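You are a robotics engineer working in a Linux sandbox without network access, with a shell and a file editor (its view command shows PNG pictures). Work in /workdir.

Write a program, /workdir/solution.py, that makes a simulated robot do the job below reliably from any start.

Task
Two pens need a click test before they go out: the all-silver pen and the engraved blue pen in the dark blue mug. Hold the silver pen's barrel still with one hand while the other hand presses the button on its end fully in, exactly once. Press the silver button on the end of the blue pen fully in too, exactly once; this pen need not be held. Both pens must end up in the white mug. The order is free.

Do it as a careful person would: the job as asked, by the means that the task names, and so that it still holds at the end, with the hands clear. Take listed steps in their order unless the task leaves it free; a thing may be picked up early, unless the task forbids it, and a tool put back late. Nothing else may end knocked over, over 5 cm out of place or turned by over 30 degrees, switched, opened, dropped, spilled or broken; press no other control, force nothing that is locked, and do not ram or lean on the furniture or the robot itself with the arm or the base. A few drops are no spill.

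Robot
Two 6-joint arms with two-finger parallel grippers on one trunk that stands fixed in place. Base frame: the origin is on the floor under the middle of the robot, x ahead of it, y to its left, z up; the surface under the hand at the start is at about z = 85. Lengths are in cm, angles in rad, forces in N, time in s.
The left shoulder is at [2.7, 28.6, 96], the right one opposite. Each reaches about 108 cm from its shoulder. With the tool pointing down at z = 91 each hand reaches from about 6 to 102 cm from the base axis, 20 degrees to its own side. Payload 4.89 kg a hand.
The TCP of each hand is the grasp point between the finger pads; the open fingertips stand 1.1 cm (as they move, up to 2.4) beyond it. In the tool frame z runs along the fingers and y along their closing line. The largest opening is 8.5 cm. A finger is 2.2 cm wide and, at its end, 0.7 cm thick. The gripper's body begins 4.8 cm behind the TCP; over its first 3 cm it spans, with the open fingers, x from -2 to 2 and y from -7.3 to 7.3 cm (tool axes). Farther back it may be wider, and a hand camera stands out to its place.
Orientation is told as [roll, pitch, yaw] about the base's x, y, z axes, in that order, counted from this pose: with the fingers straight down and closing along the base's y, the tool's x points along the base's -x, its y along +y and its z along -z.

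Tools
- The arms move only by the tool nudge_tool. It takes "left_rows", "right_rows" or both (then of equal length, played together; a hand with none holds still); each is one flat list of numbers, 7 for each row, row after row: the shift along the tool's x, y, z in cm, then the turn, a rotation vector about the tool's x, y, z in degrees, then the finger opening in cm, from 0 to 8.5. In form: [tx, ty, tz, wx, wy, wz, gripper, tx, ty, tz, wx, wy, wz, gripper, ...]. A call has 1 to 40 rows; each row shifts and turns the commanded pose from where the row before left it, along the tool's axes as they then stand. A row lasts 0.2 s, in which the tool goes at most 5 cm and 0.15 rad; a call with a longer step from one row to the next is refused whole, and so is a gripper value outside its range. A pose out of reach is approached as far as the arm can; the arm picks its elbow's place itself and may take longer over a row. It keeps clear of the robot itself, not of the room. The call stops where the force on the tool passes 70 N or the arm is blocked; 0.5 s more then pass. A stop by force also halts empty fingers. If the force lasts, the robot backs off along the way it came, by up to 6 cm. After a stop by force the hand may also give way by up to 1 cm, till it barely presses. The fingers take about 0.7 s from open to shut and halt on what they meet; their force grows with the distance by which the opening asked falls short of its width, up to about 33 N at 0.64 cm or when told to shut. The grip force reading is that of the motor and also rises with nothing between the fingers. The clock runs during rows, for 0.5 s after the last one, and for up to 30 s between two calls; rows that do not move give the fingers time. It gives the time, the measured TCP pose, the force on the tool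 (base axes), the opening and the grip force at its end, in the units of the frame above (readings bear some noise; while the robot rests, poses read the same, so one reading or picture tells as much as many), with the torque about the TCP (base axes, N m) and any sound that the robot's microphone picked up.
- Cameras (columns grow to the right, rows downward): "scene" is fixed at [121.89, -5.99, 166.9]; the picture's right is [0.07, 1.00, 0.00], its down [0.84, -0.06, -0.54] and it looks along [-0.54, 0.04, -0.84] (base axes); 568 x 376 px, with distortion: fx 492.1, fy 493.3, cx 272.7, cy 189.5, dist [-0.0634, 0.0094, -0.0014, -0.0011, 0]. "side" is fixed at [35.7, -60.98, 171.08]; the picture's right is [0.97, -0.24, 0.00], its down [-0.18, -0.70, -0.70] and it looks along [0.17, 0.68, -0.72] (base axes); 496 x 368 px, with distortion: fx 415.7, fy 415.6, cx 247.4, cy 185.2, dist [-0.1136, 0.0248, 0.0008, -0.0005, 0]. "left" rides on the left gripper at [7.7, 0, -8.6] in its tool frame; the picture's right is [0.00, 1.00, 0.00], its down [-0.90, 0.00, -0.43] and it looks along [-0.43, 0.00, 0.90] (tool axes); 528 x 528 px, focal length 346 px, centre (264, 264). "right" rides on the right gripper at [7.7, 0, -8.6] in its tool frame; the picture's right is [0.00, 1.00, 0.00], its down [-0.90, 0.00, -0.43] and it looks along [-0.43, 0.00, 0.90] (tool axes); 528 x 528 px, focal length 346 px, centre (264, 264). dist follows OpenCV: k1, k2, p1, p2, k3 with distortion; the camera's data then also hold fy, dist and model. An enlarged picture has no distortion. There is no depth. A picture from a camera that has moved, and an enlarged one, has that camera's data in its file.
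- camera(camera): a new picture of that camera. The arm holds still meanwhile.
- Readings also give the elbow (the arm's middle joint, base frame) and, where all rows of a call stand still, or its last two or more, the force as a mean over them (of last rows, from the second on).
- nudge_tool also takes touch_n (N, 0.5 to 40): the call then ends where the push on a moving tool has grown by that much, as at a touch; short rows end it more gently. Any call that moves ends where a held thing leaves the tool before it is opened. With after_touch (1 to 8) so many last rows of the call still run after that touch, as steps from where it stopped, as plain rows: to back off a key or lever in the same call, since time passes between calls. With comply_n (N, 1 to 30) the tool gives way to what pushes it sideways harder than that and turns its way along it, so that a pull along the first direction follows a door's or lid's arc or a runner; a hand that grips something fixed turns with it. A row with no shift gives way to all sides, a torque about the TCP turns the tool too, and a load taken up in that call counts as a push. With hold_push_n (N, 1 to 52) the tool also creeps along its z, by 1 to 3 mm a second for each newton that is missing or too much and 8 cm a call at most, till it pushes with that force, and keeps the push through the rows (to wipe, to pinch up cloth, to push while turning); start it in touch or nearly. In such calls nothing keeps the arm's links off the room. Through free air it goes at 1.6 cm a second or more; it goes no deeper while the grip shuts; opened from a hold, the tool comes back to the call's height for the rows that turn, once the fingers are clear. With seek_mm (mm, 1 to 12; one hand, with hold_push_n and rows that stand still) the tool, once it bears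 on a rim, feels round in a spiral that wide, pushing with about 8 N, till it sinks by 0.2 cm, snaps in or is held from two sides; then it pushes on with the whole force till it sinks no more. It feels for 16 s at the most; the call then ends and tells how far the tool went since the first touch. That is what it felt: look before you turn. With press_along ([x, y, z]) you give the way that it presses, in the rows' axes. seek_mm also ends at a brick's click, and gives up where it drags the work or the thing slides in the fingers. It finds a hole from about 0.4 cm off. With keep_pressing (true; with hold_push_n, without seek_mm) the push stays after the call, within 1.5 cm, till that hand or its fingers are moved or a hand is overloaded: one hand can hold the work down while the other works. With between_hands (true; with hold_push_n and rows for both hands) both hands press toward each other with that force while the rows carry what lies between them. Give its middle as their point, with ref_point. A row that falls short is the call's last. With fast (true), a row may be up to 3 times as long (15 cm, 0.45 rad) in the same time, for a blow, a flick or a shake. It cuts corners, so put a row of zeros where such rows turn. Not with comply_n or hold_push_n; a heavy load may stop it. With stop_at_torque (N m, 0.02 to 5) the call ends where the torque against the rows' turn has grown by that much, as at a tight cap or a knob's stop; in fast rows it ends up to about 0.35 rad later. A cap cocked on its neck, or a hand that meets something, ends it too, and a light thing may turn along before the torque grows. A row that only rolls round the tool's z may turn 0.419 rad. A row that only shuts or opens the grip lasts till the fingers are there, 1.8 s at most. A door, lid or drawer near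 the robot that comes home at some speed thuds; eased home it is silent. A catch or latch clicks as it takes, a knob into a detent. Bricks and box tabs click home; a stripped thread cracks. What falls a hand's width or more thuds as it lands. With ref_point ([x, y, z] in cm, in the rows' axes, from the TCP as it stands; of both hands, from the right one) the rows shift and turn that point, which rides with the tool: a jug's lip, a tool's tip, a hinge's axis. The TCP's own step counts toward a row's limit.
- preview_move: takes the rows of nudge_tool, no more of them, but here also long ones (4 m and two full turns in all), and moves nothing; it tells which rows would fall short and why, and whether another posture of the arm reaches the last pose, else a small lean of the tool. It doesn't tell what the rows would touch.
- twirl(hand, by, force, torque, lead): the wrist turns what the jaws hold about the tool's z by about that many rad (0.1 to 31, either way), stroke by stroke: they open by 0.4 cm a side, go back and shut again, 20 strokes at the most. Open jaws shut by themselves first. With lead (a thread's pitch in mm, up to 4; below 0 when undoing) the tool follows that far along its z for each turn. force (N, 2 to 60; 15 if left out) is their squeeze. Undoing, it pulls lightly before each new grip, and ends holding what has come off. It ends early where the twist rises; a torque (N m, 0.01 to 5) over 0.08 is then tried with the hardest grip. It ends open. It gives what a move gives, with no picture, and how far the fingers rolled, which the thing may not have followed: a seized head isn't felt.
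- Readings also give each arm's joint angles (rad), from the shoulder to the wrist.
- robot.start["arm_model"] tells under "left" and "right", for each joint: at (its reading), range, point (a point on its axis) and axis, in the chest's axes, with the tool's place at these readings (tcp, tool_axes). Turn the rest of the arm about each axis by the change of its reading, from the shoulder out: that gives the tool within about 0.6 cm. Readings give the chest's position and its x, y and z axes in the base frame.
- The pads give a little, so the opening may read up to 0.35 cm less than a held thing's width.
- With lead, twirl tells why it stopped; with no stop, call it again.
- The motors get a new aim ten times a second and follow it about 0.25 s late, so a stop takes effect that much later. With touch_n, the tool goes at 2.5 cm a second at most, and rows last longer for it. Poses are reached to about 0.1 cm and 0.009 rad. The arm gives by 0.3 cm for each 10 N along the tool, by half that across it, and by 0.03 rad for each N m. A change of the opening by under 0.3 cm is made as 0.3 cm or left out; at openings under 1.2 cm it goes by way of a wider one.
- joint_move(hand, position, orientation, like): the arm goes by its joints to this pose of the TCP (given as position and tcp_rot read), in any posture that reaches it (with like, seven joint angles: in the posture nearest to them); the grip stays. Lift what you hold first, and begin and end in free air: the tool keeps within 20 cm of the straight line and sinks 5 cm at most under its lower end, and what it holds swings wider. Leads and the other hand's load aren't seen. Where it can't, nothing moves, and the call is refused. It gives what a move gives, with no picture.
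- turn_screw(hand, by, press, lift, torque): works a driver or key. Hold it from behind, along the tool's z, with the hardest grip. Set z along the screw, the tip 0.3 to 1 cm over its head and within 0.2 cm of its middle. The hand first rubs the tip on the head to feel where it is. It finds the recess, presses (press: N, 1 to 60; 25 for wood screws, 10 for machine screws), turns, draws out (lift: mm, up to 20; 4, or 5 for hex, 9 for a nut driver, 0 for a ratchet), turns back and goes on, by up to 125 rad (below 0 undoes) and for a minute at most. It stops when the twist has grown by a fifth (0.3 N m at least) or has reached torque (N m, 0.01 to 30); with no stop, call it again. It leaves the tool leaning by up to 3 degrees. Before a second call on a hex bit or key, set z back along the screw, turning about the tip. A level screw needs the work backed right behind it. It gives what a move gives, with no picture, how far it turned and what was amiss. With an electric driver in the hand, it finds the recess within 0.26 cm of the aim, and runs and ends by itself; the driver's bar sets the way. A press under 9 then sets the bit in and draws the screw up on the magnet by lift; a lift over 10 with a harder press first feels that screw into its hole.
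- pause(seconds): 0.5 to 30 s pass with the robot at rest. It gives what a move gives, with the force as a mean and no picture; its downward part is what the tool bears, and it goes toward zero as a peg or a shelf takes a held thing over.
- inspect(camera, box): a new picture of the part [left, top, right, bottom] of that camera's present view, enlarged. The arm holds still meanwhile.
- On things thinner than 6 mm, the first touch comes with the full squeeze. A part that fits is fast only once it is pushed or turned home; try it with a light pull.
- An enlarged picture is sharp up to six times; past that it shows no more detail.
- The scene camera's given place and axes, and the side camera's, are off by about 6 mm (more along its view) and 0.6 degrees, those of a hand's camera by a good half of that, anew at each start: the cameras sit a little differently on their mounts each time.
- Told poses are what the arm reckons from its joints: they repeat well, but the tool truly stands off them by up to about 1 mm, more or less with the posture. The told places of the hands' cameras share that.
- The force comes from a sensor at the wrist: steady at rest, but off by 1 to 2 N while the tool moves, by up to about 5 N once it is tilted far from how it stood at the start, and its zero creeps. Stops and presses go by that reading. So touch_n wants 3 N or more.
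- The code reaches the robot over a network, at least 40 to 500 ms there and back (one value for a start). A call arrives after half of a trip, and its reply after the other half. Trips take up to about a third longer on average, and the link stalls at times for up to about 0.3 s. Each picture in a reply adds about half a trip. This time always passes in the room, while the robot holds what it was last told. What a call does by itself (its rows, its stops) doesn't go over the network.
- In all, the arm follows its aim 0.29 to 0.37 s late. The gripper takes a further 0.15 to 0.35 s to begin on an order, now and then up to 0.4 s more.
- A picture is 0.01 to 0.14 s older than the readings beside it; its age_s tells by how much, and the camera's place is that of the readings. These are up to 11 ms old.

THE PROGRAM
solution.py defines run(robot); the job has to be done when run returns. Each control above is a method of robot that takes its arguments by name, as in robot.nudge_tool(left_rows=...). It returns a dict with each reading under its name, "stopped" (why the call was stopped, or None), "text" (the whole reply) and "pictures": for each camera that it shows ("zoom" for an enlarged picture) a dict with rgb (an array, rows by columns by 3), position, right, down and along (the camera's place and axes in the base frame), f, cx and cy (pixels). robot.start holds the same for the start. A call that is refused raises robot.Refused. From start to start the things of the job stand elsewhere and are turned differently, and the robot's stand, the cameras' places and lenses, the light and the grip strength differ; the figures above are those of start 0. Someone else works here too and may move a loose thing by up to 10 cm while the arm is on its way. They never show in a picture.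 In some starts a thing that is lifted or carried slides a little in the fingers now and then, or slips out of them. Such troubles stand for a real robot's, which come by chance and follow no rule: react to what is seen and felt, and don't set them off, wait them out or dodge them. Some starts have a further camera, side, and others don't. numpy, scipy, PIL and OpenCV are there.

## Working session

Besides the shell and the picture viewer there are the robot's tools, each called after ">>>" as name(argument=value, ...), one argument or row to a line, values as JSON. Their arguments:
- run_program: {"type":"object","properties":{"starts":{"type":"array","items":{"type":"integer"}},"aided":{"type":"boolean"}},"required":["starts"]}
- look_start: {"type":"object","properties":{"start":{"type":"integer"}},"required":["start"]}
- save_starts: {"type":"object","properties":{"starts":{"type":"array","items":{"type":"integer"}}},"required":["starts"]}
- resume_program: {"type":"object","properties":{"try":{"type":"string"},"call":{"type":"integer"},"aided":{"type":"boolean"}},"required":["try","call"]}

Start 0 reads:
clock: 0.0
left_position: [43.43, 19.09, 123.26]
left_tcp_rot: [0.0, 0.0, 0.0]
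left_contact_force: [0.0, 0.0, 0.0]
left_torque: [0.0, 0.0, 0.0]
left_opening: 8.53
left_finger_force: 0.0
left_joint angles: [0.239, -0.148, 0.0, 1.475, 1.326, 1.571, 0.239]
left_elbow: [-0.2, 42.79, 138.01]
right_position: [52.93, -31.43, 118.26]
right_tcp_rot: [0.0, 0.0, 0.002]
right_contact_force: [0.0, 0.0, 0.0]
right_torque: [0.0, 0.0, 0.0]
right_opening: 8.53
right_finger_force: 0.0
right_joint angles: [-0.061, -0.066, 0.0, 1.532, 1.468, 1.571, -0.061]
right_elbow: [3.31, -41.09, 138.38]
chest position: [0.0, -0.01, 96.0]
chest axes: [[1.0, 0.0, 0.0], [0.0, 1.0, 0.0], [0.0, 0.0, 1.0]]
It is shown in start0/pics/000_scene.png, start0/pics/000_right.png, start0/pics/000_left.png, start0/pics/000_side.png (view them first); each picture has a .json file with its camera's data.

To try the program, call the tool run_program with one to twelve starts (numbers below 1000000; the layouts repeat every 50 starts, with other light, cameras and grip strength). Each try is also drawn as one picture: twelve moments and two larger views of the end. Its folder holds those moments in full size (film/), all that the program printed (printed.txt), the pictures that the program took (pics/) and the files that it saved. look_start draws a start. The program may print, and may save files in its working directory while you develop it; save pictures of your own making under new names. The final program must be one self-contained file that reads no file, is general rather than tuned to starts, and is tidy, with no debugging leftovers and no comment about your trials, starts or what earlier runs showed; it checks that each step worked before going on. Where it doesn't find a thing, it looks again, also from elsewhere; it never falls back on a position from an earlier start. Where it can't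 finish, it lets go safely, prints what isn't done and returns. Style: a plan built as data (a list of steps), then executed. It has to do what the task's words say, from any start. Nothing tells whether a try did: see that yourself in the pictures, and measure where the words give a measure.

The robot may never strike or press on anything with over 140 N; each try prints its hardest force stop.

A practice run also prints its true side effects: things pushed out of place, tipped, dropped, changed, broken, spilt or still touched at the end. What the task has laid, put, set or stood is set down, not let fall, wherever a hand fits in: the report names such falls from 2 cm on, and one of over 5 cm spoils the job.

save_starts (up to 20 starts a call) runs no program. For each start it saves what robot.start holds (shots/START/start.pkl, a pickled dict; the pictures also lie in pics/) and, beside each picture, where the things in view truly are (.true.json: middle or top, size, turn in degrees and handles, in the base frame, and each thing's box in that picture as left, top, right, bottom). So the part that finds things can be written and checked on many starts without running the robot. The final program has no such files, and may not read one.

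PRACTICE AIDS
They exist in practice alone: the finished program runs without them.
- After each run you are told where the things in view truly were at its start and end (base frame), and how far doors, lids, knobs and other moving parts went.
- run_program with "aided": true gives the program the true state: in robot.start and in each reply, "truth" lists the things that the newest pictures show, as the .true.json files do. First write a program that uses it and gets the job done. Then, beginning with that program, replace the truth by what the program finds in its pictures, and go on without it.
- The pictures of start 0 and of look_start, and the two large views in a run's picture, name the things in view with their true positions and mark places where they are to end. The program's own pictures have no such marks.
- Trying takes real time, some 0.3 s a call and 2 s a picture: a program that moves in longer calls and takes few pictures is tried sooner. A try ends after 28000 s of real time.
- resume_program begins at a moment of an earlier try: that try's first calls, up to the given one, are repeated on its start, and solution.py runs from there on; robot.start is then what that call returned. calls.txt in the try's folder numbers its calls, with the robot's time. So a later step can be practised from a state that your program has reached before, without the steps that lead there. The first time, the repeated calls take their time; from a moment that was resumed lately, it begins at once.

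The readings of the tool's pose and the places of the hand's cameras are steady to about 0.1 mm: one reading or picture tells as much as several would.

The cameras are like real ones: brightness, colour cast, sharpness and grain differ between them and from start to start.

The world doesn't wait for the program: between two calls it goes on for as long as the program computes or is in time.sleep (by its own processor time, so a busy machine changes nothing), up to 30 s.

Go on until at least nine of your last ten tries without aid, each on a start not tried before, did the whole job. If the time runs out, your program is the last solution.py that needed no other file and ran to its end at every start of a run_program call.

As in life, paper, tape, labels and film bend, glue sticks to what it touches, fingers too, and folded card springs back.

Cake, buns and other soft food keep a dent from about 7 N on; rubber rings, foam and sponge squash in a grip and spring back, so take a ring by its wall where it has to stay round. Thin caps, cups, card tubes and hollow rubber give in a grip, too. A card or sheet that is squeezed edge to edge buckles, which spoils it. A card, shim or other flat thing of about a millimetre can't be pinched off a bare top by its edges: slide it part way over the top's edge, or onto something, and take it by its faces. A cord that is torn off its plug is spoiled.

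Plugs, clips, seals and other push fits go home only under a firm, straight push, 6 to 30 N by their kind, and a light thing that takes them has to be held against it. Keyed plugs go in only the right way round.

```bash
cd /workdir; ls -laR . | head -60; cat start0/pics/*.json; nproc; free -g; python3 -c "import cv2, scipy, numpy; print(cv2.__version__, scipy.__version__, numpy.__version__)"
```

```text
.:
total 16
drwxr-xr-x  4 agent agent 4096 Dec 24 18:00 .
drwxr-xr-x 22 root  root  4096 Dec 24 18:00 ..
drwxr-xr-x  2 agent agent 4096 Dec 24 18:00 pics
drwxr-xr-x  3 agent agent 4096 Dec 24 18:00 start0

./pics:
total 8
drwxr-xr-x 2 agent agent 4096 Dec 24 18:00 .
drwxr-xr-x 4 agent agent 4096 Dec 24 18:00 ..

./start0:
total 12
drwxr-xr-x 3 agent agent 4096 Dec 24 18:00 .
drwxr-xr-x 4 agent agent 4096 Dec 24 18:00 ..
drwxr-xr-x 2 agent agent 4096 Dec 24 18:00 pics

./start0/pics:
total 1292
drwxr-xr-x 2 agent agent   4096 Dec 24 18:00 .
drwxr-xr-x 3 agent agent   4096 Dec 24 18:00 ..
-rw-r--r-- 1 agent agent    191 Jan  1  1970 000_left.json
-rw-r--r-- 1 agent agent 320701 Jan  1  1970 000_left.png
-rw-r--r-- 1 agent agent    195 Jan  1  1970 000_right.json
-rw-r--r-- 1 agent agent 364843 Jan  1  1970 000_right.png
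-rw-r--r-- 1 agent agent    274 Jan  1  1970 000_scene.json
-rw-r--r-- 1 agent agent 310132 Jan  1  1970 000_scene.png
-rw-r--r-- 1 agent agent    274 Jan  1  1970 000_side.json
-rw-r--r-- 1 agent agent 291281 Jan  1  1970 000_side.png
{"position": [35.91, 19.05, 131.91], "right": [0.0005, 1.0, -0.0007], "down": [0.9028, -0.0002, 0.43], "along": [0.43, -0.0009, -0.9028], "f": 345.5, "cx": 264.0, "cy": 264.0, "age_s": 0.041}{"position": [45.12, -31.49, 126.8], "right": [-0.0007, 1.0, -0.0012], "down": [0.9026, 0.0012, 0.4306], "along": [0.4306, -0.0008, -0.9026], "f": 345.5, "cx": 264.0, "cy": 264.0, "age_s": 0.027}{"position": [121.89, -5.99, 166.9], "right": [0.072, 0.9974, 0.0], "down": [0.8416, -0.0608, -0.5366], "along": [-0.5352, 0.0386, -0.8438], "f": 492.1, "cx": 272.7, "cy": 189.5, "fy": 493.3, "dist": [-0.0634, 0.0094, -0.0014, -0.0011, 0], "model": "radial", "age_s": 0.018}{"position": [35.7, -60.98, 171.08], "right": [0.9696, -0.2447, 0.0], "down": [-0.1754, -0.6951, -0.6972], "along": [0.1706, 0.676, -0.7169], "f": 415.7, "cx": 247.4, "cy": 185.2, "fy": 415.6, "dist": [-0.1136, 0.0248, 0.0008, -0.0005, 0], "model": "radial", "age_s": 0.046}2
               total        used        free      shared  buff/cache   available
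Mem:               3           0           3           0           0           3
Swap:              0           0           0
4.12.0 1.16.1 2.3.5
```

View /workdir/start0/pics/000_scene.png

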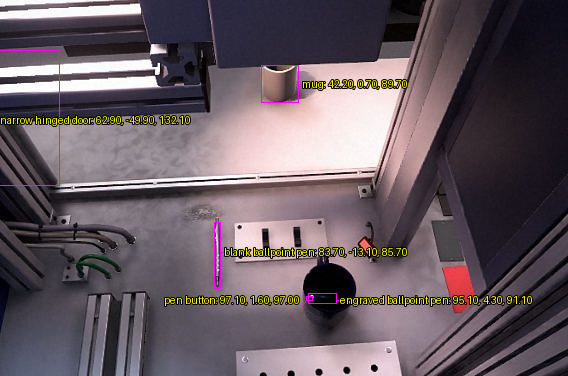

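View /workdir/start0/pics/000_right.png

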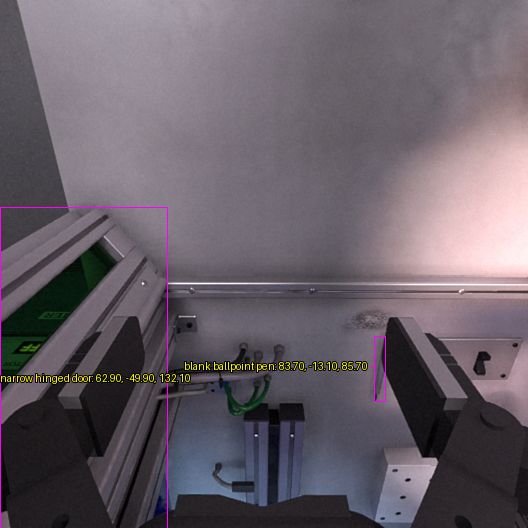

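View /workdir/start0/pics/000_left.png

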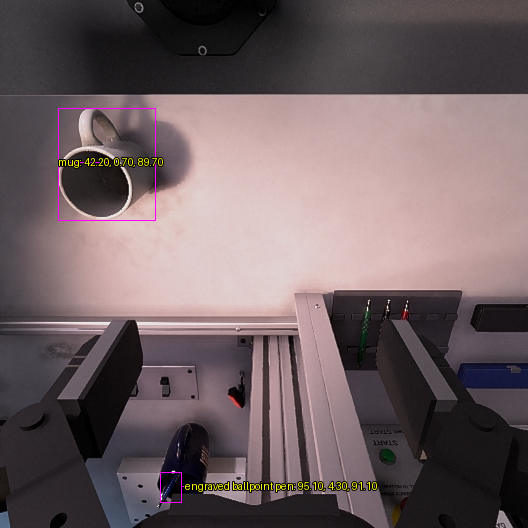

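View /workdir/start0/pics/000_side.png

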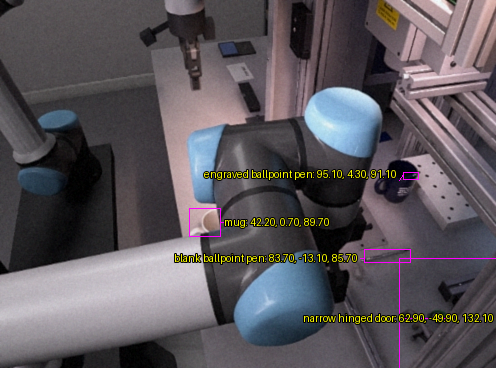

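>>> save_starts(
  starts=[0,1,2,3,4,5,6,7,8,9,10,11,12,13,14,15,16,17,18,19],
)

```text
shots/0: start.pkl, pics/000_scene.true.json, pics/000_right.true.json, pics/000_left.true.json, pics/000_side.true.json
shots/1: start.pkl, pics/000_scene.true.json, pics/000_right.true.json, pics/000_left.true.json, pics/000_side.true.json
shots/2: start.pkl, pics/000_scene.true.json, pics/000_right.true.json, pics/000_left.true.json, pics/000_side.true.json
shots/3: start.pkl, pics/000_scene.true.json, pics/000_right.true.json, pics/000_left.true.json, pics/000_side.true.json
shots/4: start.pkl, pics/000_scene.true.json, pics/000_right.true.json, pics/000_left.true.json, pics/000_side.true.json
shots/5: start.pkl, pics/000_scene.true.json, pics/000_right.true.json, pics/000_left.true.json, pics/000_side.true.json
shots/6: start.pkl, pics/000_scene.true.json, pics/000_right.true.json, pics/000_left.true.json, pics/000_side.true.json
shots/7: start.pkl, pics/000_scene.true.json, pics/000_right.true.json, pics/000_left.true.json, pics/000_side.true.json
shots/8: start.pkl, pics/000_scene.true.json, pics/000_right.true.json, pics/000_left.true.json, pics/000_side.true.json
shots/9: start.pkl, pics/000_scene.true.json, pics/000_right.true.json, pics/000_left.true.json, pics/000_side.true.json
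shots/10: start.pkl, pics/000_scene.true.json, pics/000_right.true.json, pics/000_left.true.json, pics/000_side.true.json
shots/11: start.pkl, pics/000_scene.true.json, pics/000_right.true.json, pics/000_left.true.json, pics/000_side.true.json
shots/12: start.pkl, pics/000_scene.true.json, pics/000_right.true.json, pics/000_left.true.json, pics/000_side.true.json
shots/13: start.pkl, pics/000_scene.true.json, pics/000_right.true.json, pics/000_left.true.json, pics/000_side.true.json
shots/14: start.pkl, pics/000_scene.true.json, pics/000_right.true.json, pics/000_left.true.json, pics/000_side.true.json
shots/15: start.pkl, pics/000_scene.true.json, pics/000_right.true.json, pics/000_left.true.json, pics/000_side.true.json
shots/16: start.pkl, pics/000_scene.true.json, pics/000_right.true.json, pics/000_left.true.json, pics/000_side.true.json
shots/17: start.pkl, pics/000_scene.true.json, pics/000_right.true.json, pics/000_left.true.json, pics/000_side.true.json
shots/18: start.pkl, pics/000_scene.true.json, pics/000_right.true.json, pics/000_left.true.json, pics/000_side.true.json
shots/19: start.pkl, pics/000_scene.true.json, pics/000_right.true.json, pics/000_left.true.json, pics/000_side.true.json
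```

>>> look_start(
  start=1,
)

```text
clock: 0.0
left_position: [43.97, 17.71, 122.37]
left_tcp_rot: [-0.002, 0.0, 0.0]
left_contact_force: [0.0, 0.0, 0.0]
left_torque: [0.0, 0.0, 0.0]
left_opening: 8.53
left_finger_force: 0.0
left_joint angles: [0.267, -0.124, 0.0, 1.48, 1.356, 1.569, 0.267]
left_elbow: [0.71, 42.71, 138.2]
right_position: [49.45, -26.4, 120.82]
right_tcp_rot: [0.0, 0.0, 0.0]
right_contact_force: [0.0, 0.0, 0.0]
right_torque: [0.0, 0.0, 0.0]
right_opening: 8.53
right_finger_force: 0.0
right_joint angles: [0.051, -0.105, 0.0, 1.503, 1.398, 1.571, 0.051]
right_elbow: [1.49, -41.5, 138.31]
chest position: [-0.01, -0.0, 96.0]
chest axes: [[1.0, -0.0002, 0.0], [0.0002, 1.0, 0.0], [0.0, 0.0, 1.0]]
pictures: runs/002_start1/pics/000_scene.png, runs/002_start1/pics/000_right.png, runs/002_start1/pics/000_left.png, runs/002_start1/pics/000_side.png
```

```bash
cd /workdir; ls shots/0 shots/0/pics; for f in shots/0/pics/*.true.json; do echo $f; cat $f; echo; done; python3 -c "
import pickle
d=pickle.load(open('shots/0/start.pkl','rb'))
for k,v in d.items():
    if k=='pictures':
        for c,p in v.items(): print(c,{a:(b if a!='rgb' else b.shape) for a,b in p.items()})
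    else: print(k,':',v)
"
```

```text
shots/0:
pics
start.pkl

shots/0/pics:
000_left.json
000_left.png
000_left.true.json
000_right.json
000_right.png
000_right.true.json
000_scene.json
000_scene.png
000_scene.true.json
000_side.json
000_side.png
000_side.true.json
shots/0/pics/000_left.true.json
{"time_s": 0.0, "things": [{"name": "blank ballpoint pen", "centre": [83.7, -13.1, 85.7], "size": [1.5, 1.0, 12.7], "yaw": 90.0, "tilt": 90, "foot_top_z": [84.9, 86.6]}, {"name": "mug", "centre": [42.2, 0.7, 89.7], "size": [11.6, 7.8, 9.5], "yaw": -175.0, "tilt": 0, "foot_top_z": [85.0, 94.5], "handles": [[36.9, 0.2, 90.5]], "box": [58, 108, 155, 220]}, {"name": "pen button", "centre": [97.1, 1.6, 97.0], "moves": "slides", "axis": [-0.26, 0.42, -0.87], "now": -0.0, "shut_open": [0.0, 0.5]}, {"name": "engraved ballpoint pen", "centre": [95.1, 4.3, 91.1], "size": [1.5, 1.0, 12.7], "yaw": 31.0, "tilt": 30, "foot_top_z": [85.3, 96.8], "box": [160, 472, 181, 502]}, {"name": "narrow hinged door", "centre": [62.9, -49.9, 132.1], "handles": [[62.4, -56.8, 108.0]], "moves": "turns", "axis": [0.0, 0.0, 1.0], "pivot": [67.2, -44.8, 85.0], "now": 125.0, "shut_open": [0.0, 127.0]}]}
shots/0/pics/000_right.true.json
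{"time_s": 0.0, "things": [{"name": "blank ballpoint pen", "centre": [83.7, -13.1, 85.7], "size": [1.5, 1.0, 12.7], "yaw": 90.0, "tilt": 90, "foot_top_z": [84.9, 86.6], "box": [374, 336, 385, 401]}, {"name": "mug", "centre": [42.2, 0.7, 89.7], "size": [11.6, 7.8, 9.5], "yaw": -175.0, "tilt": 0, "foot_top_z": [85.0, 94.5], "handles": [[36.9, 0.2, 90.5]]}, {"name": "pen button", "centre": [97.1, 1.6, 97.0], "moves": "slides", "axis": [-0.26, 0.42, -0.87], "now": -0.0, "shut_open": [0.0, 0.5]}, {"name": "engraved ballpoint pen", "centre": [95.1, 4.3, 91.1], "size": [1.5, 1.0, 12.7], "yaw": 31.0, "tilt": 30, "foot_top_z": [85.3, 96.8]}, {"name": "narrow hinged door", "centre": [62.9, -49.9, 132.1], "handles": [[62.4, -56.8, 108.0]], "moves": "turns", "axis": [0.0, 0.0, 1.0], "pivot": [67.2, -44.8, 85.0], "now": 125.0, "shut_open": [0.0, 127.0], "box": [0, 207, 167, 528]}]}
shots/0/pics/000_scene.true.json
{"time_s": 0.0, "things": [{"name": "blank ballpoint pen", "centre": [83.7, -13.1, 85.7], "size": [1.5, 1.0, 12.7], "yaw": 90.0, "tilt": 90, "foot_top_z": [84.9, 86.6], "box": [214, 222, 220, 288]}, {"name": "mug", "centre": [42.2, 0.7, 89.7], "size": [11.6, 7.8, 9.5], "yaw": -175.0, "tilt": 0, "foot_top_z": [85.0, 94.5], "handles": [[36.9, 0.2, 90.5]], "box": [261, 65, 298, 102]}, {"name": "pen button", "centre": [97.1, 1.6, 97.0], "moves": "slides", "axis": [-0.26, 0.42, -0.87], "now": -0.0, "shut_open": [0.0, 0.5], "box": [306, 296, 312, 300]}, {"name": "engraved ballpoint pen", "centre": [95.1, 4.3, 91.1], "size": [1.5, 1.0, 12.7], "yaw": 31.0, "tilt": 30, "foot_top_z": [85.3, 96.8], "box": [308, 293, 336, 303]}, {"name": "narrow hinged door", "centre": [62.9, -49.9, 132.1], "handles": [[62.4, -56.8, 108.0]], "moves": "turns", "axis": [0.0, 0.0, 1.0], "pivot": [67.2, -44.8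, 85.0], "now": 125.0, "shut_open": [0.0, 127.0], "box": [-29, 50, 59, 185]}]}
shots/0/pics/000_side.true.json
{"time_s": 0.0, "things": [{"name": "blank ballpoint pen", "centre": [83.7, -13.1, 85.7], "size": [1.5, 1.0, 12.7], "yaw": 90.0, "tilt": 90, "foot_top_z": [84.9, 86.6], "box": [364, 249, 410, 262]}, {"name": "mug", "centre": [42.2, 0.7, 89.7], "size": [11.6, 7.8, 9.5], "yaw": -175.0, "tilt": 0, "foot_top_z": [85.0, 94.5], "handles": [[36.9, 0.2, 90.5]], "box": [189, 208, 220, 236]}, {"name": "pen button", "centre": [97.1, 1.6, 97.0], "moves": "slides", "axis": [-0.26, 0.42, -0.87], "now": -0.0, "shut_open": [0.0, 0.5]}, {"name": "engraved ballpoint pen", "centre": [95.1, 4.3, 91.1], "size": [1.5, 1.0, 12.7], "yaw": 31.0, "tilt": 30, "foot_top_z": [85.3, 96.8], "box": [403, 172, 418, 179]}, {"name": "narrow hinged door", "centre": [62.9, -49.9, 132.1], "handles": [[62.4, -56.8, 108.0]], "moves": "turns", "axis": [0.0, 0.0, 1.0], "pivot": [67.2, -44.8, 85.0], "now": 125.0, "shut_open": [0.0, 127.0], "box": [399, 258, 504, 378]}]}
stopped : None
text : clock: 0.0
left_position: [43.43, 19.09, 123.26]
left_tcp_rot: [0.0, 0.0, 0.0]
left_contact_force: [0.0, 0.0, 0.0]
left_torque: [0.0, 0.0, 0.0]
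left_opening: 8.53
left_finger_force: 0.0
left_joint angles: [0.239, -0.148, 0.0, 1.475, 1.326, 1.571, 0.239]
left_elbow: [-0.2, 42.79, 138.01]
right_position: [52.93, -31.43, 118.26]
right_tcp_rot: [0.0, 0.0, 0.002]
right_contact_force: [0.0, 0.0, 0.0]
right_torque: [0.0, 0.0, 0.0]
right_opening: 8.53
right_finger_force: 0.0
right_joint angles: [-0.061, -0.066, 0.0, 1.532, 1.468, 1.571, -0.061]
right_elbow: [3.31, -41.09, 138.38]
chest position: [0.0, -0.01, 96.0]
chest axes: [[1.0, 0.0, 0.0], [0.0, 1.0, 0.0], [0.0, 0.0, 1.0]]
clock : 0.0
left_position : [43.43, 19.09, 123.26]
left_tcp_rot : [0.0, 0.0, 0.0]
left_contact_force : [0.0, 0.0, 0.0]
left_torque : [0.0, 0.0, 0.0]
left_opening : 8.53
left_finger_force : 0.0
left_joint angles : [0.239, -0.148, 0.0, 1.475, 1.326, 1.571, 0.239]
left_elbow : [-0.2, 42.79, 138.01]
right_position : [52.93, -31.43, 118.26]
right_tcp_rot : [0.0, 0.0, 0.002]
right_contact_force : [0.0, 0.0, 0.0]
right_torque : [0.0, 0.0, 0.0]
right_opening : 8.53
right_finger_force : 0.0
right_joint angles : [-0.061, -0.066, 0.0, 1.532, 1.468, 1.571, -0.061]
right_elbow : [3.31, -41.09, 138.38]
chest position : [0.0, -0.01, 96.0]
chest axes : [[1.0, 0.0, 0.0], [0.0, 1.0, 0.0], [0.0, 0.0, 1.0]]
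scene {'position': array([121.89,  -5.99, 166.9 ]), 'right': array([0.072 , 0.9974, 0.    ]), 'down': array([ 0.8416, -0.0608, -0.5366]), 'along': array([-0.5352,  0.0386, -0.8438]), 'f': 492.1, 'cx': 272.7, 'cy': 189.5, 'fy': 493.3, 'dist': array([-0.0634,  0.0094, -0.0014, -0.0011,  0.    ]), 'model': 'radial', 'age_s': 0.018, 'rgb': (376, 568, 3)}
right {'position': array([ 45.12, -31.49, 126.8 ]), 'right': array([-7.0e-04,  1.0e+00, -1.2e-03]), 'down': array([0.9026, 0.0012, 0.4306]), 'along': array([ 4.306e-01, -8.000e-04, -9.026e-01]), 'f': 345.5, 'cx': 264.0, 'cy': 264.0, 'age_s': 0.027, 'rgb': (528, 528, 3)}
left {'position': array([ 35.91,  19.05, 131.91]), 'right': array([ 5.e-04,  1.e+00, -7.e-04]), 'down': array([ 9.028e-01, -2.000e-04,  4.300e-01]), 'along': array([ 4.300e-01, -9.000e-04, -9.028e-01]), 'f': 345.5, 'cx': 264.0, 'cy': 264.0, 'age_s': 0.041, 'rgb': (528, 528, 3)}
side {'position': array([ 35.7 , -60.98, 171.08]), 'right': array([ 0.9696, -0.2447,  0.    ]), 'down': array([-0.1754, -0.6951, -0.6972]), 'along': array([ 0.1706,  0.676 , -0.7169]), 'f': 415.7, 'cx': 247.4, 'cy': 185.2, 'fy': 415.6, 'dist': array([-0.1136,  0.0248,  0.0008, -0.0005,  0.    ]), 'model': 'radial', 'age_s': 0.046, 'rgb': (368, 496, 3)}
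arm_model : {'left': {'at': [0.23876, -0.14783, 0.0, 1.47533, 1.32715, 1.57062, 0.23876], 'range': [[-2.96706, 2.96706], [-1.65806, 1.95477], [0.0, 0.0], [0.03491, 2.86234], [-1.15192, 4.76475], [-2.96706, 2.96706], [-3.05433, 3.05433]], 'point': [[6.0, 42.0, 0.0], [2.74, 28.59, 0.0], [2.74, 28.59, 0.0], [-0.25, 42.8, 42.04], [36.72, 33.8, 51.48], [33.71, 21.46, 51.48], [43.42, 19.09, 41.47]], 'axis': [[0.0, 0.0, -1.0], [0.2366, 0.9716, 0.0], [0.0, 0.0, 0.0], [0.2366, 0.9716, 0.0], [-0.2366, -0.9716, 0.0], [0.9716, -0.2366, -0.0003], [0.0004, 0.0, 1.0]], 'slides': [False, False, False, False, False, False, False], 'tcp': [43.42, 19.09, 27.27], 'tool_axes': [[-1.0, 0.0001, 0.0004], [0.0001, 1.0, 0.0], [-0.0004, 0.0, -1.0]]}, 'right': {'at': [-0.06056, -0.0658, 0.0, 1.5331, 1.46782, 1.57149, -0.06178], 'range': [[-2.96706, 2.96706], [-1.65806, 1.95477], [0.0, 0.0], [0.03491, 2.86234], [-1.15192, 4.76475], [-2.96706, 2.96706], [-3.05433, 3.05433]], 'point': [[6.0, -42.0, 0.0], [6.84, -28.23, 0.0], [6.84, -28.23, 0.0], [3.25, -41.13, 42.41], [42.17, -43.49, 46.46], [42.94, -30.82, 46.46], [52.93, -31.43, 36.47]], 'axis': [[0.0, 0.0, 1.0], [0.0606, 0.9982, 0.0], [0.0, 0.0, 0.0], [0.0606, 0.9982, 0.0], [-0.0606, -0.9982, 0.0], [-0.9982, 0.0606, -0.0006], [0.0005, -0.0007, -1.0]], 'slides': [False, False, False, False, False, False, False], 'tcp': [52.93, -31.44, 22.26], 'tool_axes': [[-1.0, -0.0011, -0.0005], [-0.0011, 1.0, -0.0007], [0.0005, -0.0007, -1.0]]}}
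```

>>> save_starts(
  starts=[20,21,22,23,24,25,26,27,28,29,30,31,32,33,34,35,36,37,38,39],
)

```text
shots/20: start.pkl, pics/000_scene.true.json, pics/000_right.true.json, pics/000_left.true.json, pics/000_side.true.json
shots/21: start.pkl, pics/000_scene.true.json, pics/000_right.true.json, pics/000_left.true.json, pics/000_side.true.json
shots/22: start.pkl, pics/000_scene.true.json, pics/000_right.true.json, pics/000_left.true.json, pics/000_side.true.json
shots/23: start.pkl, pics/000_scene.true.json, pics/000_right.true.json, pics/000_left.true.json, pics/000_side.true.json
shots/24: start.pkl, pics/000_scene.true.json, pics/000_right.true.json, pics/000_left.true.json, pics/000_side.true.json
shots/25: start.pkl, pics/000_scene.true.json, pics/000_right.true.json, pics/000_left.true.json, pics/000_side.true.json
shots/26: start.pkl, pics/000_scene.true.json, pics/000_right.true.json, pics/000_left.true.json, pics/000_side.true.json
shots/27: start.pkl, pics/000_scene.true.json, pics/000_right.true.json, pics/000_left.true.json, pics/000_side.true.json
shots/28: start.pkl, pics/000_scene.true.json, pics/000_right.true.json, pics/000_left.true.json, pics/000_side.true.json
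shots/29: start.pkl, pics/000_scene.true.json, pics/000_right.true.json, pics/000_left.true.json, pics/000_side.true.json
shots/30: start.pkl, pics/000_scene.true.json, pics/000_right.true.json, pics/000_left.true.json, pics/000_side.true.json
shots/31: start.pkl, pics/000_scene.true.json, pics/000_right.true.json, pics/000_left.true.json, pics/000_side.true.json
shots/32: start.pkl, pics/000_scene.true.json, pics/000_right.true.json, pics/000_left.true.json, pics/000_side.true.json
shots/33: start.pkl, pics/000_scene.true.json, pics/000_right.true.json, pics/000_left.true.json, pics/000_side.true.json
shots/34: start.pkl, pics/000_scene.true.json, pics/000_right.true.json, pics/000_left.true.json, pics/000_side.true.json
shots/35: start.pkl, pics/000_scene.true.json, pics/000_right.true.json, pics/000_left.true.json, pics/000_side.true.json
shots/36: start.pkl, pics/000_scene.true.json, pics/000_right.true.json, pics/000_left.true.json, pics/000_side.true.json
shots/37: start.pkl, pics/000_scene.true.json, pics/000_right.true.json, pics/000_left.true.json, pics/000_side.true.json
shots/38: start.pkl, pics/000_scene.true.json, pics/000_right.true.json, pics/000_left.true.json, pics/000_side.true.json
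shots/39: start.pkl, pics/000_scene.true.json, pics/000_right.true.json, pics/000_left.true.json, pics/000_side.true.json
```

```bash
cd /workdir; cat > summ.py <<'E'
import json,pickle,glob,os
for s in sorted(int(x) for x in os.listdir('shots')):
    d=pickle.load(open(f'shots/{s}/start.pkl','rb'))
    t=json.load(open(f'shots/{s}/pics/000_scene.true.json'))['things']
    T={x['name']:x for x in t}
    def g(n):
        x=T.get(n)
        if not x: return '-'
        return f"{x['centre']} y{x.get('yaw')} t{x.get('tilt')}"
    print(s,'|S',g('blank ballpoint pen'),'|M',g('mug'),'|B',g('engraved ballpoint pen'),'|btn',T['pen button']['centre'] if 'pen button' in T else None,T['pen button']['axis'] if 'pen button' in T else None, 'door',T['narrow hinged door']['pivot'][:2] if 'narrow hinged door' in T else None, T['narrow hinged door']['now'] if 'narrow hinged door' in T else None, [n for n in T if n not in('blank ballpoint pen','mug','engraved ballpoint pen','pen button','narrow hinged door')], len(t))
E
python3 summ.py; python3 - <<'E'
import pickle
for s in range(40):
    d=pickle.load(open(f'/workdir/shots/{s}/start.pkl','rb'))
    p=d['pictures']
    print(s,d['left_position'],d['right_position'],d['chest position'],list(p), p['scene']['position'],p['scene']['along'],p['scene']['f'],p['scene']['rgb'].shape,p['left']['f'],p['left']['rgb'].shape, 'dist' in p['left'])
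E
```

```text
0 |S [83.7, -13.1, 85.7] y90.0 t90 |M [42.2, 0.7, 89.7] y-175.0 t0 |B [95.1, 4.3, 91.1] y31.0 t30 |btn [97.1, 1.6, 97.0] [-0.26, 0.42, -0.87] door [67.2, -44.8] 125.0 [] 5
1 |S [73.7, -8.2, 85.7] y90.0 t90 |M [31.5, 4.7, 89.7] y124.0 t0 |B [85.1, 9.3, 91.1] y31.0 t30 |btn [87.1, 6.5, 97.0] [-0.26, 0.42, -0.87] door [57.2, -39.8] 125.0 ['side hatch'] 7
2 |S [83.7, -13.2, 85.7] y90.0 t90 |M [42.6, -28.2, 89.7] y-16.0 t0 |B [95.1, 4.3, 91.1] y31.0 t30 |btn None None door [67.2, -44.8] 125.0 [] 4
3 |S [88.7, -23.1, 85.7] y90.0 t90 |M [63.0, -13.1, 89.7] y-72.0 t0 |B [100.1, -5.7, 91.1] y31.0 t30 |btn None None door [72.2, -54.8] 125.0 [] 4
4 |S [83.7, -18.1, 85.7] y90.0 t90 |M [55.1, -24.6, 89.7] y-109.0 t0 |B [95.1, -0.7, 91.1] y31.0 t30 |btn [97.1, -3.4, 97.0] [-0.26, 0.42, -0.87] door [67.2, -49.8] 125.0 [] 5
5 |S [83.7, -18.1, 85.7] y90.0 t90 |M [55.5, -8.1, 89.7] y87.0 t0 |B [95.1, -0.7, 91.1] y31.0 t30 |btn [97.1, -3.4, 97.0] [-0.26, 0.42, -0.87] door [67.2, -49.8] 125.0 [] 5
6 |S [88.7, -18.2, 85.7] y90.0 t90 |M [47.4, -17.2, 89.7] y15.0 t0 |B [100.1, -0.7, 91.1] y31.0 t30 |btn None None door [72.2, -49.8] 125.0 [] 4
7 |S [88.7, -18.2, 85.7] y90.0 t90 |M [51.0, -36.8, 89.7] y-23.0 t0 |B [100.1, -0.7, 91.1] y31.0 t30 |btn None None door [72.2, -49.8] 125.0 [] 4
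8 |S [69.9, 41.4, 86.2] y90.0 t90 |M [52.0, -9.2, 89.7] y-103.0 t0 |B [95.1, 4.3, 91.1] y31.0 t30 |btn [97.1, 1.5, 97.0] [-0.26, 0.42, -0.87] door [67.2, -44.8] 125.0 ['pen tray', 'side hatch'] 11
9 |S [88.7, -23.1, 85.7] y90.0 t90 |M [50.7, -33.9, 89.7] y119.0 t0 |B [100.1, -5.7, 91.1] y31.0 t30 |btn None None door [72.2, -54.8] 125.0 [] 4
10 |S [88.7, -23.2, 85.7] y90.0 t90 |M [63.1, -28.0, 89.7] y86.0 t0 |B [100.1, -5.7, 91.1] y31.0 t30 |btn [102.1, -8.5, 97.0] [-0.26, 0.42, -0.87] door [72.2, -54.8] 125.0 [] 5
11 |S [83.7, -18.1, 85.7] y90.0 t90 |M [41.9, -20.3, 89.7] y-97.0 t0 |B [95.1, -0.7, 91.1] y31.0 t30 |btn [97.1, -3.4, 97.0] [-0.26, 0.42, -0.87] door [67.2, -49.8] 125.0 [] 5
12 |S [83.7, -18.2, 85.7] y90.0 t90 |M [40.2, -9.9, 89.7] y-110.0 t0 |B [95.1, -0.7, 91.1] y31.0 t30 |btn [76.8, -18.1, 85.5] [1.0, 0.0, 0.0] door [67.2, -49.8] 125.0 [] 5
13 |S [69.9, 41.4, 86.2] y90.0 t90 |M [44.5, -22.7, 89.7] y43.0 t0 |B [95.1, 4.3, 91.1] y31.0 t30 |btn [97.1, 1.6, 97.0] [-0.26, 0.42, -0.87] door [67.2, -44.8] 125.0 ['pen tray'] 10
14 |S [83.7, -13.2, 85.7] y90.0 t90 |M [58.1, -19.3, 89.7] y-134.0 t0 |B [95.1, 4.3, 91.1] y31.0 t30 |btn None None door [67.2, -44.8] 125.0 [] 4
15 |S [83.7, -23.1, 85.7] y90.0 t90 |M [40.0, -15.5, 89.7] y79.0 t0 |B [95.1, -5.7, 91.1] y31.0 t30 |btn None None door [67.2, -54.8] 125.0 [] 4
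16 |S [69.9, 28.6, 86.2] y-90.0 t90 |M [55.1, -40.6, 89.7] y-46.0 t0 |B [95.1, -5.7, 91.1] y31.0 t30 |btn [97.1, -8.4, 97.0] [-0.26, 0.42, -0.87] door [67.2, -54.8] 125.0 [] 7
17 |S [83.7, -13.2, 85.7] y90.0 t90 |M [46.3, -0.7, 89.7] y21.0 t0 |B [95.1, 4.3, 91.1] y31.0 t30 |btn None None door [67.2, -44.8] 125.0 [] 4
18 |S [83.7, -18.2, 85.7] y90.0 t90 |M [53.6, -33.9, 89.7] y95.0 t0 |B [95.1, -0.7, 91.1] y31.0 t30 |btn None None door [67.2, -49.8] 125.0 [] 4
19 |S [73.7, -8.1, 85.7] y90.0 t90 |M [39.2, -19.2, 89.7] y-156.0 t0 |B [85.1, 9.3, 91.1] y31.0 t30 |btn [87.1, 6.6, 97.0] [-0.26, 0.42, -0.87] door [57.2, -39.8] 125.0 ['side hatch'] 7
20 |S [83.7, -18.1, 85.7] y90.0 t90 |M [40.3, -35.5, 89.7] y26.0 t0 |B [95.1, -0.7, 91.1] y31.0 t30 |btn [97.1, -3.4, 97.0] [-0.26, 0.42, -0.87] door [67.2, -49.8] 125.0 [] 5
21 |S [83.7, -18.2, 85.7] y90.0 t90 |M [46.4, -24.4, 89.7] y100.0 t0 |B [95.1, -0.7, 91.1] y31.0 t30 |btn [97.1, -3.5, 97.0] [-0.26, 0.42, -0.87] door [67.2, -49.8] 125.0 [] 5
22 |S [74.9, 36.4, 86.2] y90.0 t90 |M [56.0, -8.2, 89.7] y93.0 t0 |B [100.1, -0.7, 91.1] y31.0 t30 |btn [81.8, -18.1, 85.5] [1.0, 0.0, 0.0] door [72.2, -49.8] 125.0 ['pen tray'] 9
23 |S [88.7, -18.1, 85.7] y90.0 t90 |M [55.4, -25.2, 89.7] y-3.0 t0 |B [100.1, -0.7, 91.1] y31.0 t30 |btn None None door [72.2, -49.8] 125.0 [] 4
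24 |S [64.9, 28.6, 86.2] y-90.0 t90 |M [44.4, -36.8, 89.7] y-151.0 t0 |B [90.1, -5.7, 91.1] y31.0 t30 |btn [92.1, -8.4, 97.0] [-0.26, 0.42, -0.87] door [62.2, -54.8] 125.0 ['pen tray'] 8
25 |S [83.7, -23.1, 85.7] y90.0 t90 |M [55.0, -23.9, 89.7] y122.0 t0 |B [95.1, -5.7, 91.1] y31.0 t30 |btn None None door [67.2, -54.8] 125.0 [] 4
26 |S [88.7, -23.1, 85.7] y90.0 t90 |M [44.4, -40.5, 89.7] y83.0 t0 |B [100.1, -5.7, 91.1] y31.0 t30 |btn None None door [72.2, -54.8] 125.0 [] 4
27 |S [88.7, -13.2, 85.7] y90.0 t90 |M [51.0, -15.7, 89.7] y-47.0 t0 |B [100.1, 4.3, 91.1] y31.0 t30 |btn None None door [72.2, -44.8] 125.0 [] 4
28 |S [69.9, 36.4, 86.2] y90.0 t90 |M [54.0, -15.5, 89.7] y-163.0 t0 |B [95.1, -0.7, 91.1] y31.0 t30 |btn [97.1, -3.5, 97.0] [-0.26, 0.42, -0.87] door [67.2, -49.8] 125.0 ['pen tray', 'emergency stop', 'side hatch'] 12
29 |S [88.7, -13.2, 85.7] y90.0 t90 |M [64.3, -14.8, 89.7] y118.0 t0 |B [100.1, 4.3, 91.1] y31.0 t30 |btn None None door [72.2, -44.8] 125.0 [] 4
30 |S [69.9, 36.4, 86.2] y90.0 t90 |M [53.2, -7.7, 89.7] y-23.0 t0 |B [95.1, -0.7, 91.1] y31.0 t30 |btn [97.1, -3.5, 97.0] [-0.26, 0.42, -0.87] door [67.2, -49.8] 125.0 ['pen tray', 'emergency stop'] 11
31 |S [88.7, -18.2, 85.7] y90.0 t90 |M [47.0, -34.6, 89.7] y-53.0 t0 |B [100.1, -0.7, 91.1] y31.0 t30 |btn None None door [72.2, -49.8] 125.0 [] 4
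32 |S [69.9, 30.4, 86.2] y90.0 t90 |M [41.4, -22.3, 89.7] y24.0 t0 |B [95.1, -0.7, 91.1] y31.0 t30 |btn [97.1, -3.5, 97.0] [-0.26, 0.42, -0.87] door [67.2, -49.8] 125.0 [] 6
33 |S [64.9, 41.4, 86.2] y90.0 t90 |M [45.3, -9.8, 89.7] y-8.0 t0 |B [90.1, 4.3, 91.1] y31.0 t30 |btn [92.1, 1.6, 97.0] [-0.26, 0.42, -0.87] door [62.2, -44.8] 125.0 ['side hatch', 'pen tray', 'emergency stop', 'aluminium name plate'] 13
34 |S [83.7, -13.1, 85.7] y90.0 t90 |M [51.9, -0.2, 89.7] y118.0 t0 |B [95.1, 4.3, 91.1] y31.0 t30 |btn None None door [67.2, -44.8] 125.0 [] 4
35 |S [88.7, -18.1, 85.7] y90.0 t90 |M [51.5, -23.1, 89.7] y78.0 t0 |B [100.1, -0.7, 91.1] y31.0 t30 |btn None None door [72.2, -49.8] 125.0 [] 4
36 |S [78.7, -18.2, 85.7] y90.0 t90 |M [45.2, -9.9, 89.7] y57.0 t0 |B [90.1, -0.7, 91.1] y31.0 t30 |btn [71.8, -18.1, 85.5] [1.0, 0.0, 0.0] door [62.2, -49.8] 125.0 [] 5
37 |S [88.7, -13.2, 85.7] y90.0 t90 |M [61.4, -23.2, 89.7] y-93.0 t0 |B [100.1, 4.3, 91.1] y31.0 t30 |btn None None door [72.2, -44.8] 125.0 [] 4
38 |S [78.7, -18.2, 85.7] y90.0 t90 |M [42.3, -22.1, 89.7] y-65.0 t0 |B [90.1, -0.7, 91.1] y31.0 t30 |btn [92.1, -3.5, 97.0] [-0.26, 0.42, -0.87] door [62.2, -49.8] 125.0 [] 5
39 |S [88.7, -18.2, 85.7] y90.0 t90 |M [47.5, -30.5, 89.7] y-47.0 t0 |B [100.1, -0.7, 91.1] y31.0 t30 |btn None None door [72.2, -49.8] 125.0 [] 4
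0 [43.43, 19.09, 123.26] [52.93, -31.43, 118.26] [0.0, -0.01, 96.0] ['scene', 'right', 'left', 'side'] [121.89  -5.99 166.9 ] [-0.5352  0.0386 -0.8438] 492.1 (376, 568, 3) 345.5 (528, 528, 3) False
1 [43.97, 17.71, 122.37] [49.45, -26.4, 120.82] [-0.01, -0.0, 96.0] ['scene', 'right', 'left', 'side'] [ 14.6  -73.59 149.73] [ 0.3755  0.7715 -0.5136] 492.1 (376, 568, 3) 345.5 (528, 528, 3) False
2 [37.92, 8.27, 124.77] [45.66, -32.51, 120.63] [0.01, 0.0, 96.0] ['scene', 'right', 'left', 'side'] [131.01 -11.53 157.26] [-0.7787  0.0439 -0.6258] 370.4 (376, 568, 3) 345.5 (528, 528, 3) False
3 [38.4, 5.44, 121.99] [46.63, -31.08, 117.58] [-0.03, 0.0, 96.0] ['scene', 'right', 'left', 'side'] [134.71 -23.55 159.55] [-0.6425  0.1509 -0.7512] 492.1 (376, 568, 3) 345.5 (528, 528, 3) False
4 [37.14, 11.4, 124.11] [47.69, -29.45, 123.49] [0.01, 0.01, 96.01] ['scene', 'right', 'left', 'side'] [ 20.34 -79.14 191.76] [ 0.4074  0.5193 -0.7513] 492.1 (376, 568, 3) 345.5 (528, 528, 3) False
5 [37.87, 8.33, 123.92] [47.05, -30.39, 122.37] [0.01, -0.01, 96.01] ['scene', 'right', 'left', 'side'] [ 20.83 -66.43 148.43] [ 0.4469  0.7468 -0.4925] 492.1 (376, 568, 3) 345.5 (528, 528, 3) False
6 [45.03, 14.89, 123.65] [52.71, -38.62, 118.6] [0.01, 0.01, 95.99] ['scene', 'right', 'left', 'side'] [ 32.77 -77.54 158.15] [ 0.358   0.6895 -0.6296] 492.1 (376, 568, 3) 345.5 (528, 528, 3) False
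7 [38.39, 5.66, 121.66] [48.47, -28.13, 123.94] [0.01, -0.0, 96.0] ['scene', 'right', 'left', 'side'] [ -6.31 -91.67 177.26] [ 0.4883  0.6104 -0.6237] 492.1 (376, 568, 3) 345.5 (528, 528, 3) False
8 [53.08, 17.95, 117.7] [51.88, -21.09, 117.93] [-0.01, 0.0, 95.98] ['scene', 'right', 'left', 'side'] [127.41  -3.2  158.62] [-0.6899  0.0412 -0.7227] 453.5 (376, 568, 3) 345.5 (528, 528, 3) False
9 [37.66, 9.37, 126.61] [45.72, -32.4, 123.98] [0.01, 0.01, 95.99] ['scene', 'right', 'left', 'side'] [  23.07 -102.31  182.94] [ 0.2932  0.7057 -0.645 ] 492.1 (376, 568, 3) 345.5 (528, 528, 3) False
10 [46.2, 10.64, 118.52] [53.98, -38.91, 119.17] [-0.01, 0.01, 96.01] ['scene', 'right', 'left', 'side'] [137.16  -1.16 152.27] [-0.7693 -0.0967 -0.6315] 439.5 (376, 568, 3) 345.5 (528, 528, 3) False
11 [38.33, 6.12, 125.07] [50.34, -24.63, 123.62] [0.01, -0.02, 96.01] ['scene', 'right', 'left', 'side'] [ 34.71 -75.74 160.44] [ 0.16    0.7478 -0.6443] 488.8 (376, 568, 3) 345.5 (528, 528, 3) False
12 [46.15, 11.03, 119.87] [59.97, -33.43, 115.67] [0.01, -0.01, 96.0] ['scene', 'right', 'left', 'side'] [114.46 -38.68 168.09] [-0.5507  0.409  -0.7276] 364.0 (376, 568, 3) 345.5 (528, 528, 3) False
13 [52.35, 20.0, 118.4] [47.22, -30.2, 115.93] [-0.0, 0.02, 96.0] ['scene', 'right', 'left', 'side'] [ 41.99 -63.81 173.  ] [ 0.075   0.6124 -0.787 ] 483.5 (376, 568, 3) 345.5 (528, 528, 3) False
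14 [45.77, 12.77, 121.77] [42.77, -20.5, 126.36] [-0.01, 0.0, 96.02] ['scene', 'right', 'left', 'side'] [ 30.81 -54.9  161.19] [ 0.4426  0.5892 -0.6759] 454.5 (376, 568, 3) 345.5 (528, 528, 3) False
15 [38.19, 6.88, 123.57] [45.24, -33.09, 117.3] [0.01, 0.01, 95.99] ['scene', 'right', 'left', 'side'] [ 11.19 -96.77 185.48] [ 0.3105  0.6974 -0.6459] 492.1 (376, 568, 3) 345.5 (528, 528, 3) False
16 [45.96, 11.58, 119.57] [45.4, -32.92, 116.9] [-0.01, -0.01, 95.99] ['scene', 'right', 'left', 'side'] [ 36.29 -65.32 171.66] [ 0.3608  0.4583 -0.8123] 467.8 (376, 568, 3) 345.5 (528, 528, 3) False
17 [44.93, 15.33, 123.49] [50.54, -24.19, 116.83] [-0.02, -0.0, 96.0] ['scene', 'right', 'left', 'side'] [ 23.68 -66.33 156.39] [ 0.4288  0.7085 -0.5606] 492.1 (376, 568, 3) 345.5 (528, 528, 3) False
18 [45.78, 12.38, 119.94] [41.54, -22.73, 125.55] [-0.01, 0.0, 96.0] ['scene', 'right', 'left', 'side'] [ 32.27 -56.22 174.56] [ 0.3727  0.4223 -0.8263] 492.1 (376, 568, 3) 345.5 (528, 528, 3) False
19 [45.55, 13.23, 120.09] [48.01, -28.97, 124.11] [0.01, 0.01, 96.0] ['scene', 'right', 'left', 'side'] [ 31.05 -10.84 189.59] [ 0.1529  0.0384 -0.9875] 353.3 (376, 568, 3) 345.5 (528, 528, 3) False
20 [46.8, 7.64, 118.9] [44.68, -33.84, 121.85] [0.01, 0.01, 96.01] ['scene', 'right', 'left', 'side'] [ 37.34 -75.16 174.58] [ 0.2535  0.6033 -0.7561] 451.3 (376, 568, 3) 345.5 (528, 528, 3) False
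21 [45.37, 13.74, 123.44] [48.04, -28.91, 125.88] [-0.01, 0.0, 96.01] ['scene', 'right', 'left', 'side'] [ 22.2  -64.18 162.91] [ 0.4584  0.5231 -0.7185] 492.1 (376, 568, 3) 345.5 (528, 528, 3) False
22 [52.51, 19.74, 117.84] [50.96, -23.36, 117.49] [0.02, 0.0, 96.0] ['scene', 'right', 'left', 'side'] [ 24.64 -61.56 147.58] [ 0.574   0.6393 -0.5117] 492.1 (376, 568, 3) 345.5 (528, 528, 3) False
23 [38.24, 6.85, 123.02] [48.15, -28.74, 118.98] [-0.0, 0.03, 95.99] ['scene', 'right', 'left', 'side'] [136.45   1.45 153.55] [-0.7779 -0.1109 -0.6185] 391.2 (376, 568, 3) 345.5 (528, 528, 3) False
24 [47.26, 4.43, 117.22] [46.36, -31.41, 122.76] [0.02, 0.01, 96.0] ['scene', 'right', 'left', 'side'] [ 32.94 -65.92 172.92] [ 0.3185  0.4843 -0.8149] 474.2 (376, 568, 3) 345.5 (528, 528, 3) False
25 [38.16, 6.91, 125.6] [46.82, -30.85, 124.79] [0.01, 0.01, 95.98] ['scene', 'right', 'left', 'side'] [ 44.53 -72.11 158.68] [ 0.1583  0.719  -0.6768] 492.1 (376, 568, 3) 345.5 (528, 528, 3) False
26 [37.56, 9.78, 124.72] [42.72, -36.39, 125.82] [-0.01, -0.01, 95.99] ['scene', 'right', 'left', 'side'] [  2.28 -81.59 199.98] [ 0.3878  0.4952 -0.7774] 492.1 (376, 568, 3) 345.5 (528, 528, 3) False
27 [37.58, 9.64, 124.7] [51.33, -22.52, 117.75] [0.0, 0.01, 95.99] ['scene', 'right', 'left', 'side'] [ 38.56 -69.46 160.83] [ 0.3312  0.676  -0.6582] 492.1 (376, 568, 3) 345.5 (528, 528, 3) False
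28 [52.39, 19.95, 120.91] [49.59, -26.19, 118.82] [-0.01, -0.01, 96.0] ['scene', 'right', 'left', 'side'] [124.47  -4.13 162.8 ] [-0.6022 -0.0539 -0.7965] 492.1 (376, 568, 3) 345.5 (528, 528, 3) False
29 [37.83, 8.61, 125.43] [43.31, -19.36, 126.18] [0.01, -0.0, 95.99] ['scene', 'right', 'left', 'side'] [135.45   5.02 159.59] [-0.7486 -0.1077 -0.6543] 377.1 (376, 568, 3) 345.5 (528, 528, 3) False
30 [52.15, 20.54, 120.76] [48.42, -28.28, 124.85] [0.01, -0.0, 96.0] ['scene', 'right', 'left', 'side'] [ 24.3  -62.92 151.44] [ 0.5183  0.6576 -0.5467] 492.1 (376, 568, 3) 345.5 (528, 528, 3) False
31 [46.85, 7.39, 118.88] [48.55, -28.04, 123.02] [-0.01, 0.01, 96.0] ['scene', 'right', 'left', 'side'] [ 40.44 -69.97 175.73] [ 0.2754  0.5361 -0.798 ] 482.1 (376, 568, 3) 345.5 (528, 528, 3) False
32 [46.08, 11.23, 117.15] [48.28, -28.53, 125.01] [-0.01, 0.01, 96.0] ['scene', 'right', 'left', 'side'] [ 39.26 -74.29 165.5 ] [ 0.1098  0.7237 -0.6814] 447.8 (376, 568, 3) 345.5 (528, 528, 3) False
33 [51.57, 22.03, 119.76] [54.52, -33.22, 121.51] [0.01, 0.0, 95.99] ['scene', 'right', 'left', 'side'] [124.26 -26.21 151.86] [-0.7314  0.3269 -0.5985] 380.1 (376, 568, 3) 345.5 (528, 528, 3) False
34 [37.59, 9.74, 123.84] [55.96, -34.32, 116.92] [-0.01, 0.01, 96.0] ['scene', 'right', 'left', 'side'] [129.31 -14.45 158.47] [-0.643   0.1662 -0.7476] 492.1 (376, 568, 3) 345.5 (528, 528, 3) False
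35 [37.8, 8.76, 124.77] [47.76, -29.37, 117.37] [0.0, -0.0, 95.99] ['scene', 'right', 'left', 'side'] [ 29.48 -64.03 165.59] [ 0.4746  0.5562 -0.6821] 448.9 (376, 568, 3) 345.5 (528, 528, 3) False
36 [36.43, 13.43, 125.73] [55.71, -26.8, 117.98] [-0.01, -0.01, 96.02] ['scene', 'right', 'left', 'side'] [ 17.59 -88.23 184.83] [ 0.2806  0.7082 -0.6478] 492.1 (376, 568, 3) 345.5 (528, 528, 3) False
37 [44.13, 17.39, 123.32] [49.95, -25.37, 123.4] [-0.01, 0.01, 96.01] ['scene', 'right', 'left', 'side'] [ 45.81 -49.93 173.22] [ 0.3417  0.4244 -0.8385] 492.1 (376, 568, 3) 345.5 (528, 528, 3) False
38 [38.39, 5.87, 122.75] [52.83, -39.06, 122.91] [0.0, 0.01, 96.01] ['scene', 'right', 'left', 'side'] [119.93  -8.71 163.52] [-0.5927 -0.0149 -0.8053] 492.1 (376, 568, 3) 345.5 (528, 528, 3) False
39 [38.34, 5.94, 120.09] [54.85, -38.25, 122.06] [-0.0, -0.0, 95.99] ['scene', 'right', 'left', 'side'] [ 40.29 -73.98 170.71] [ 0.2892  0.6259 -0.7242] 467.8 (376, 568, 3) 345.5 (528, 528, 3) False
```

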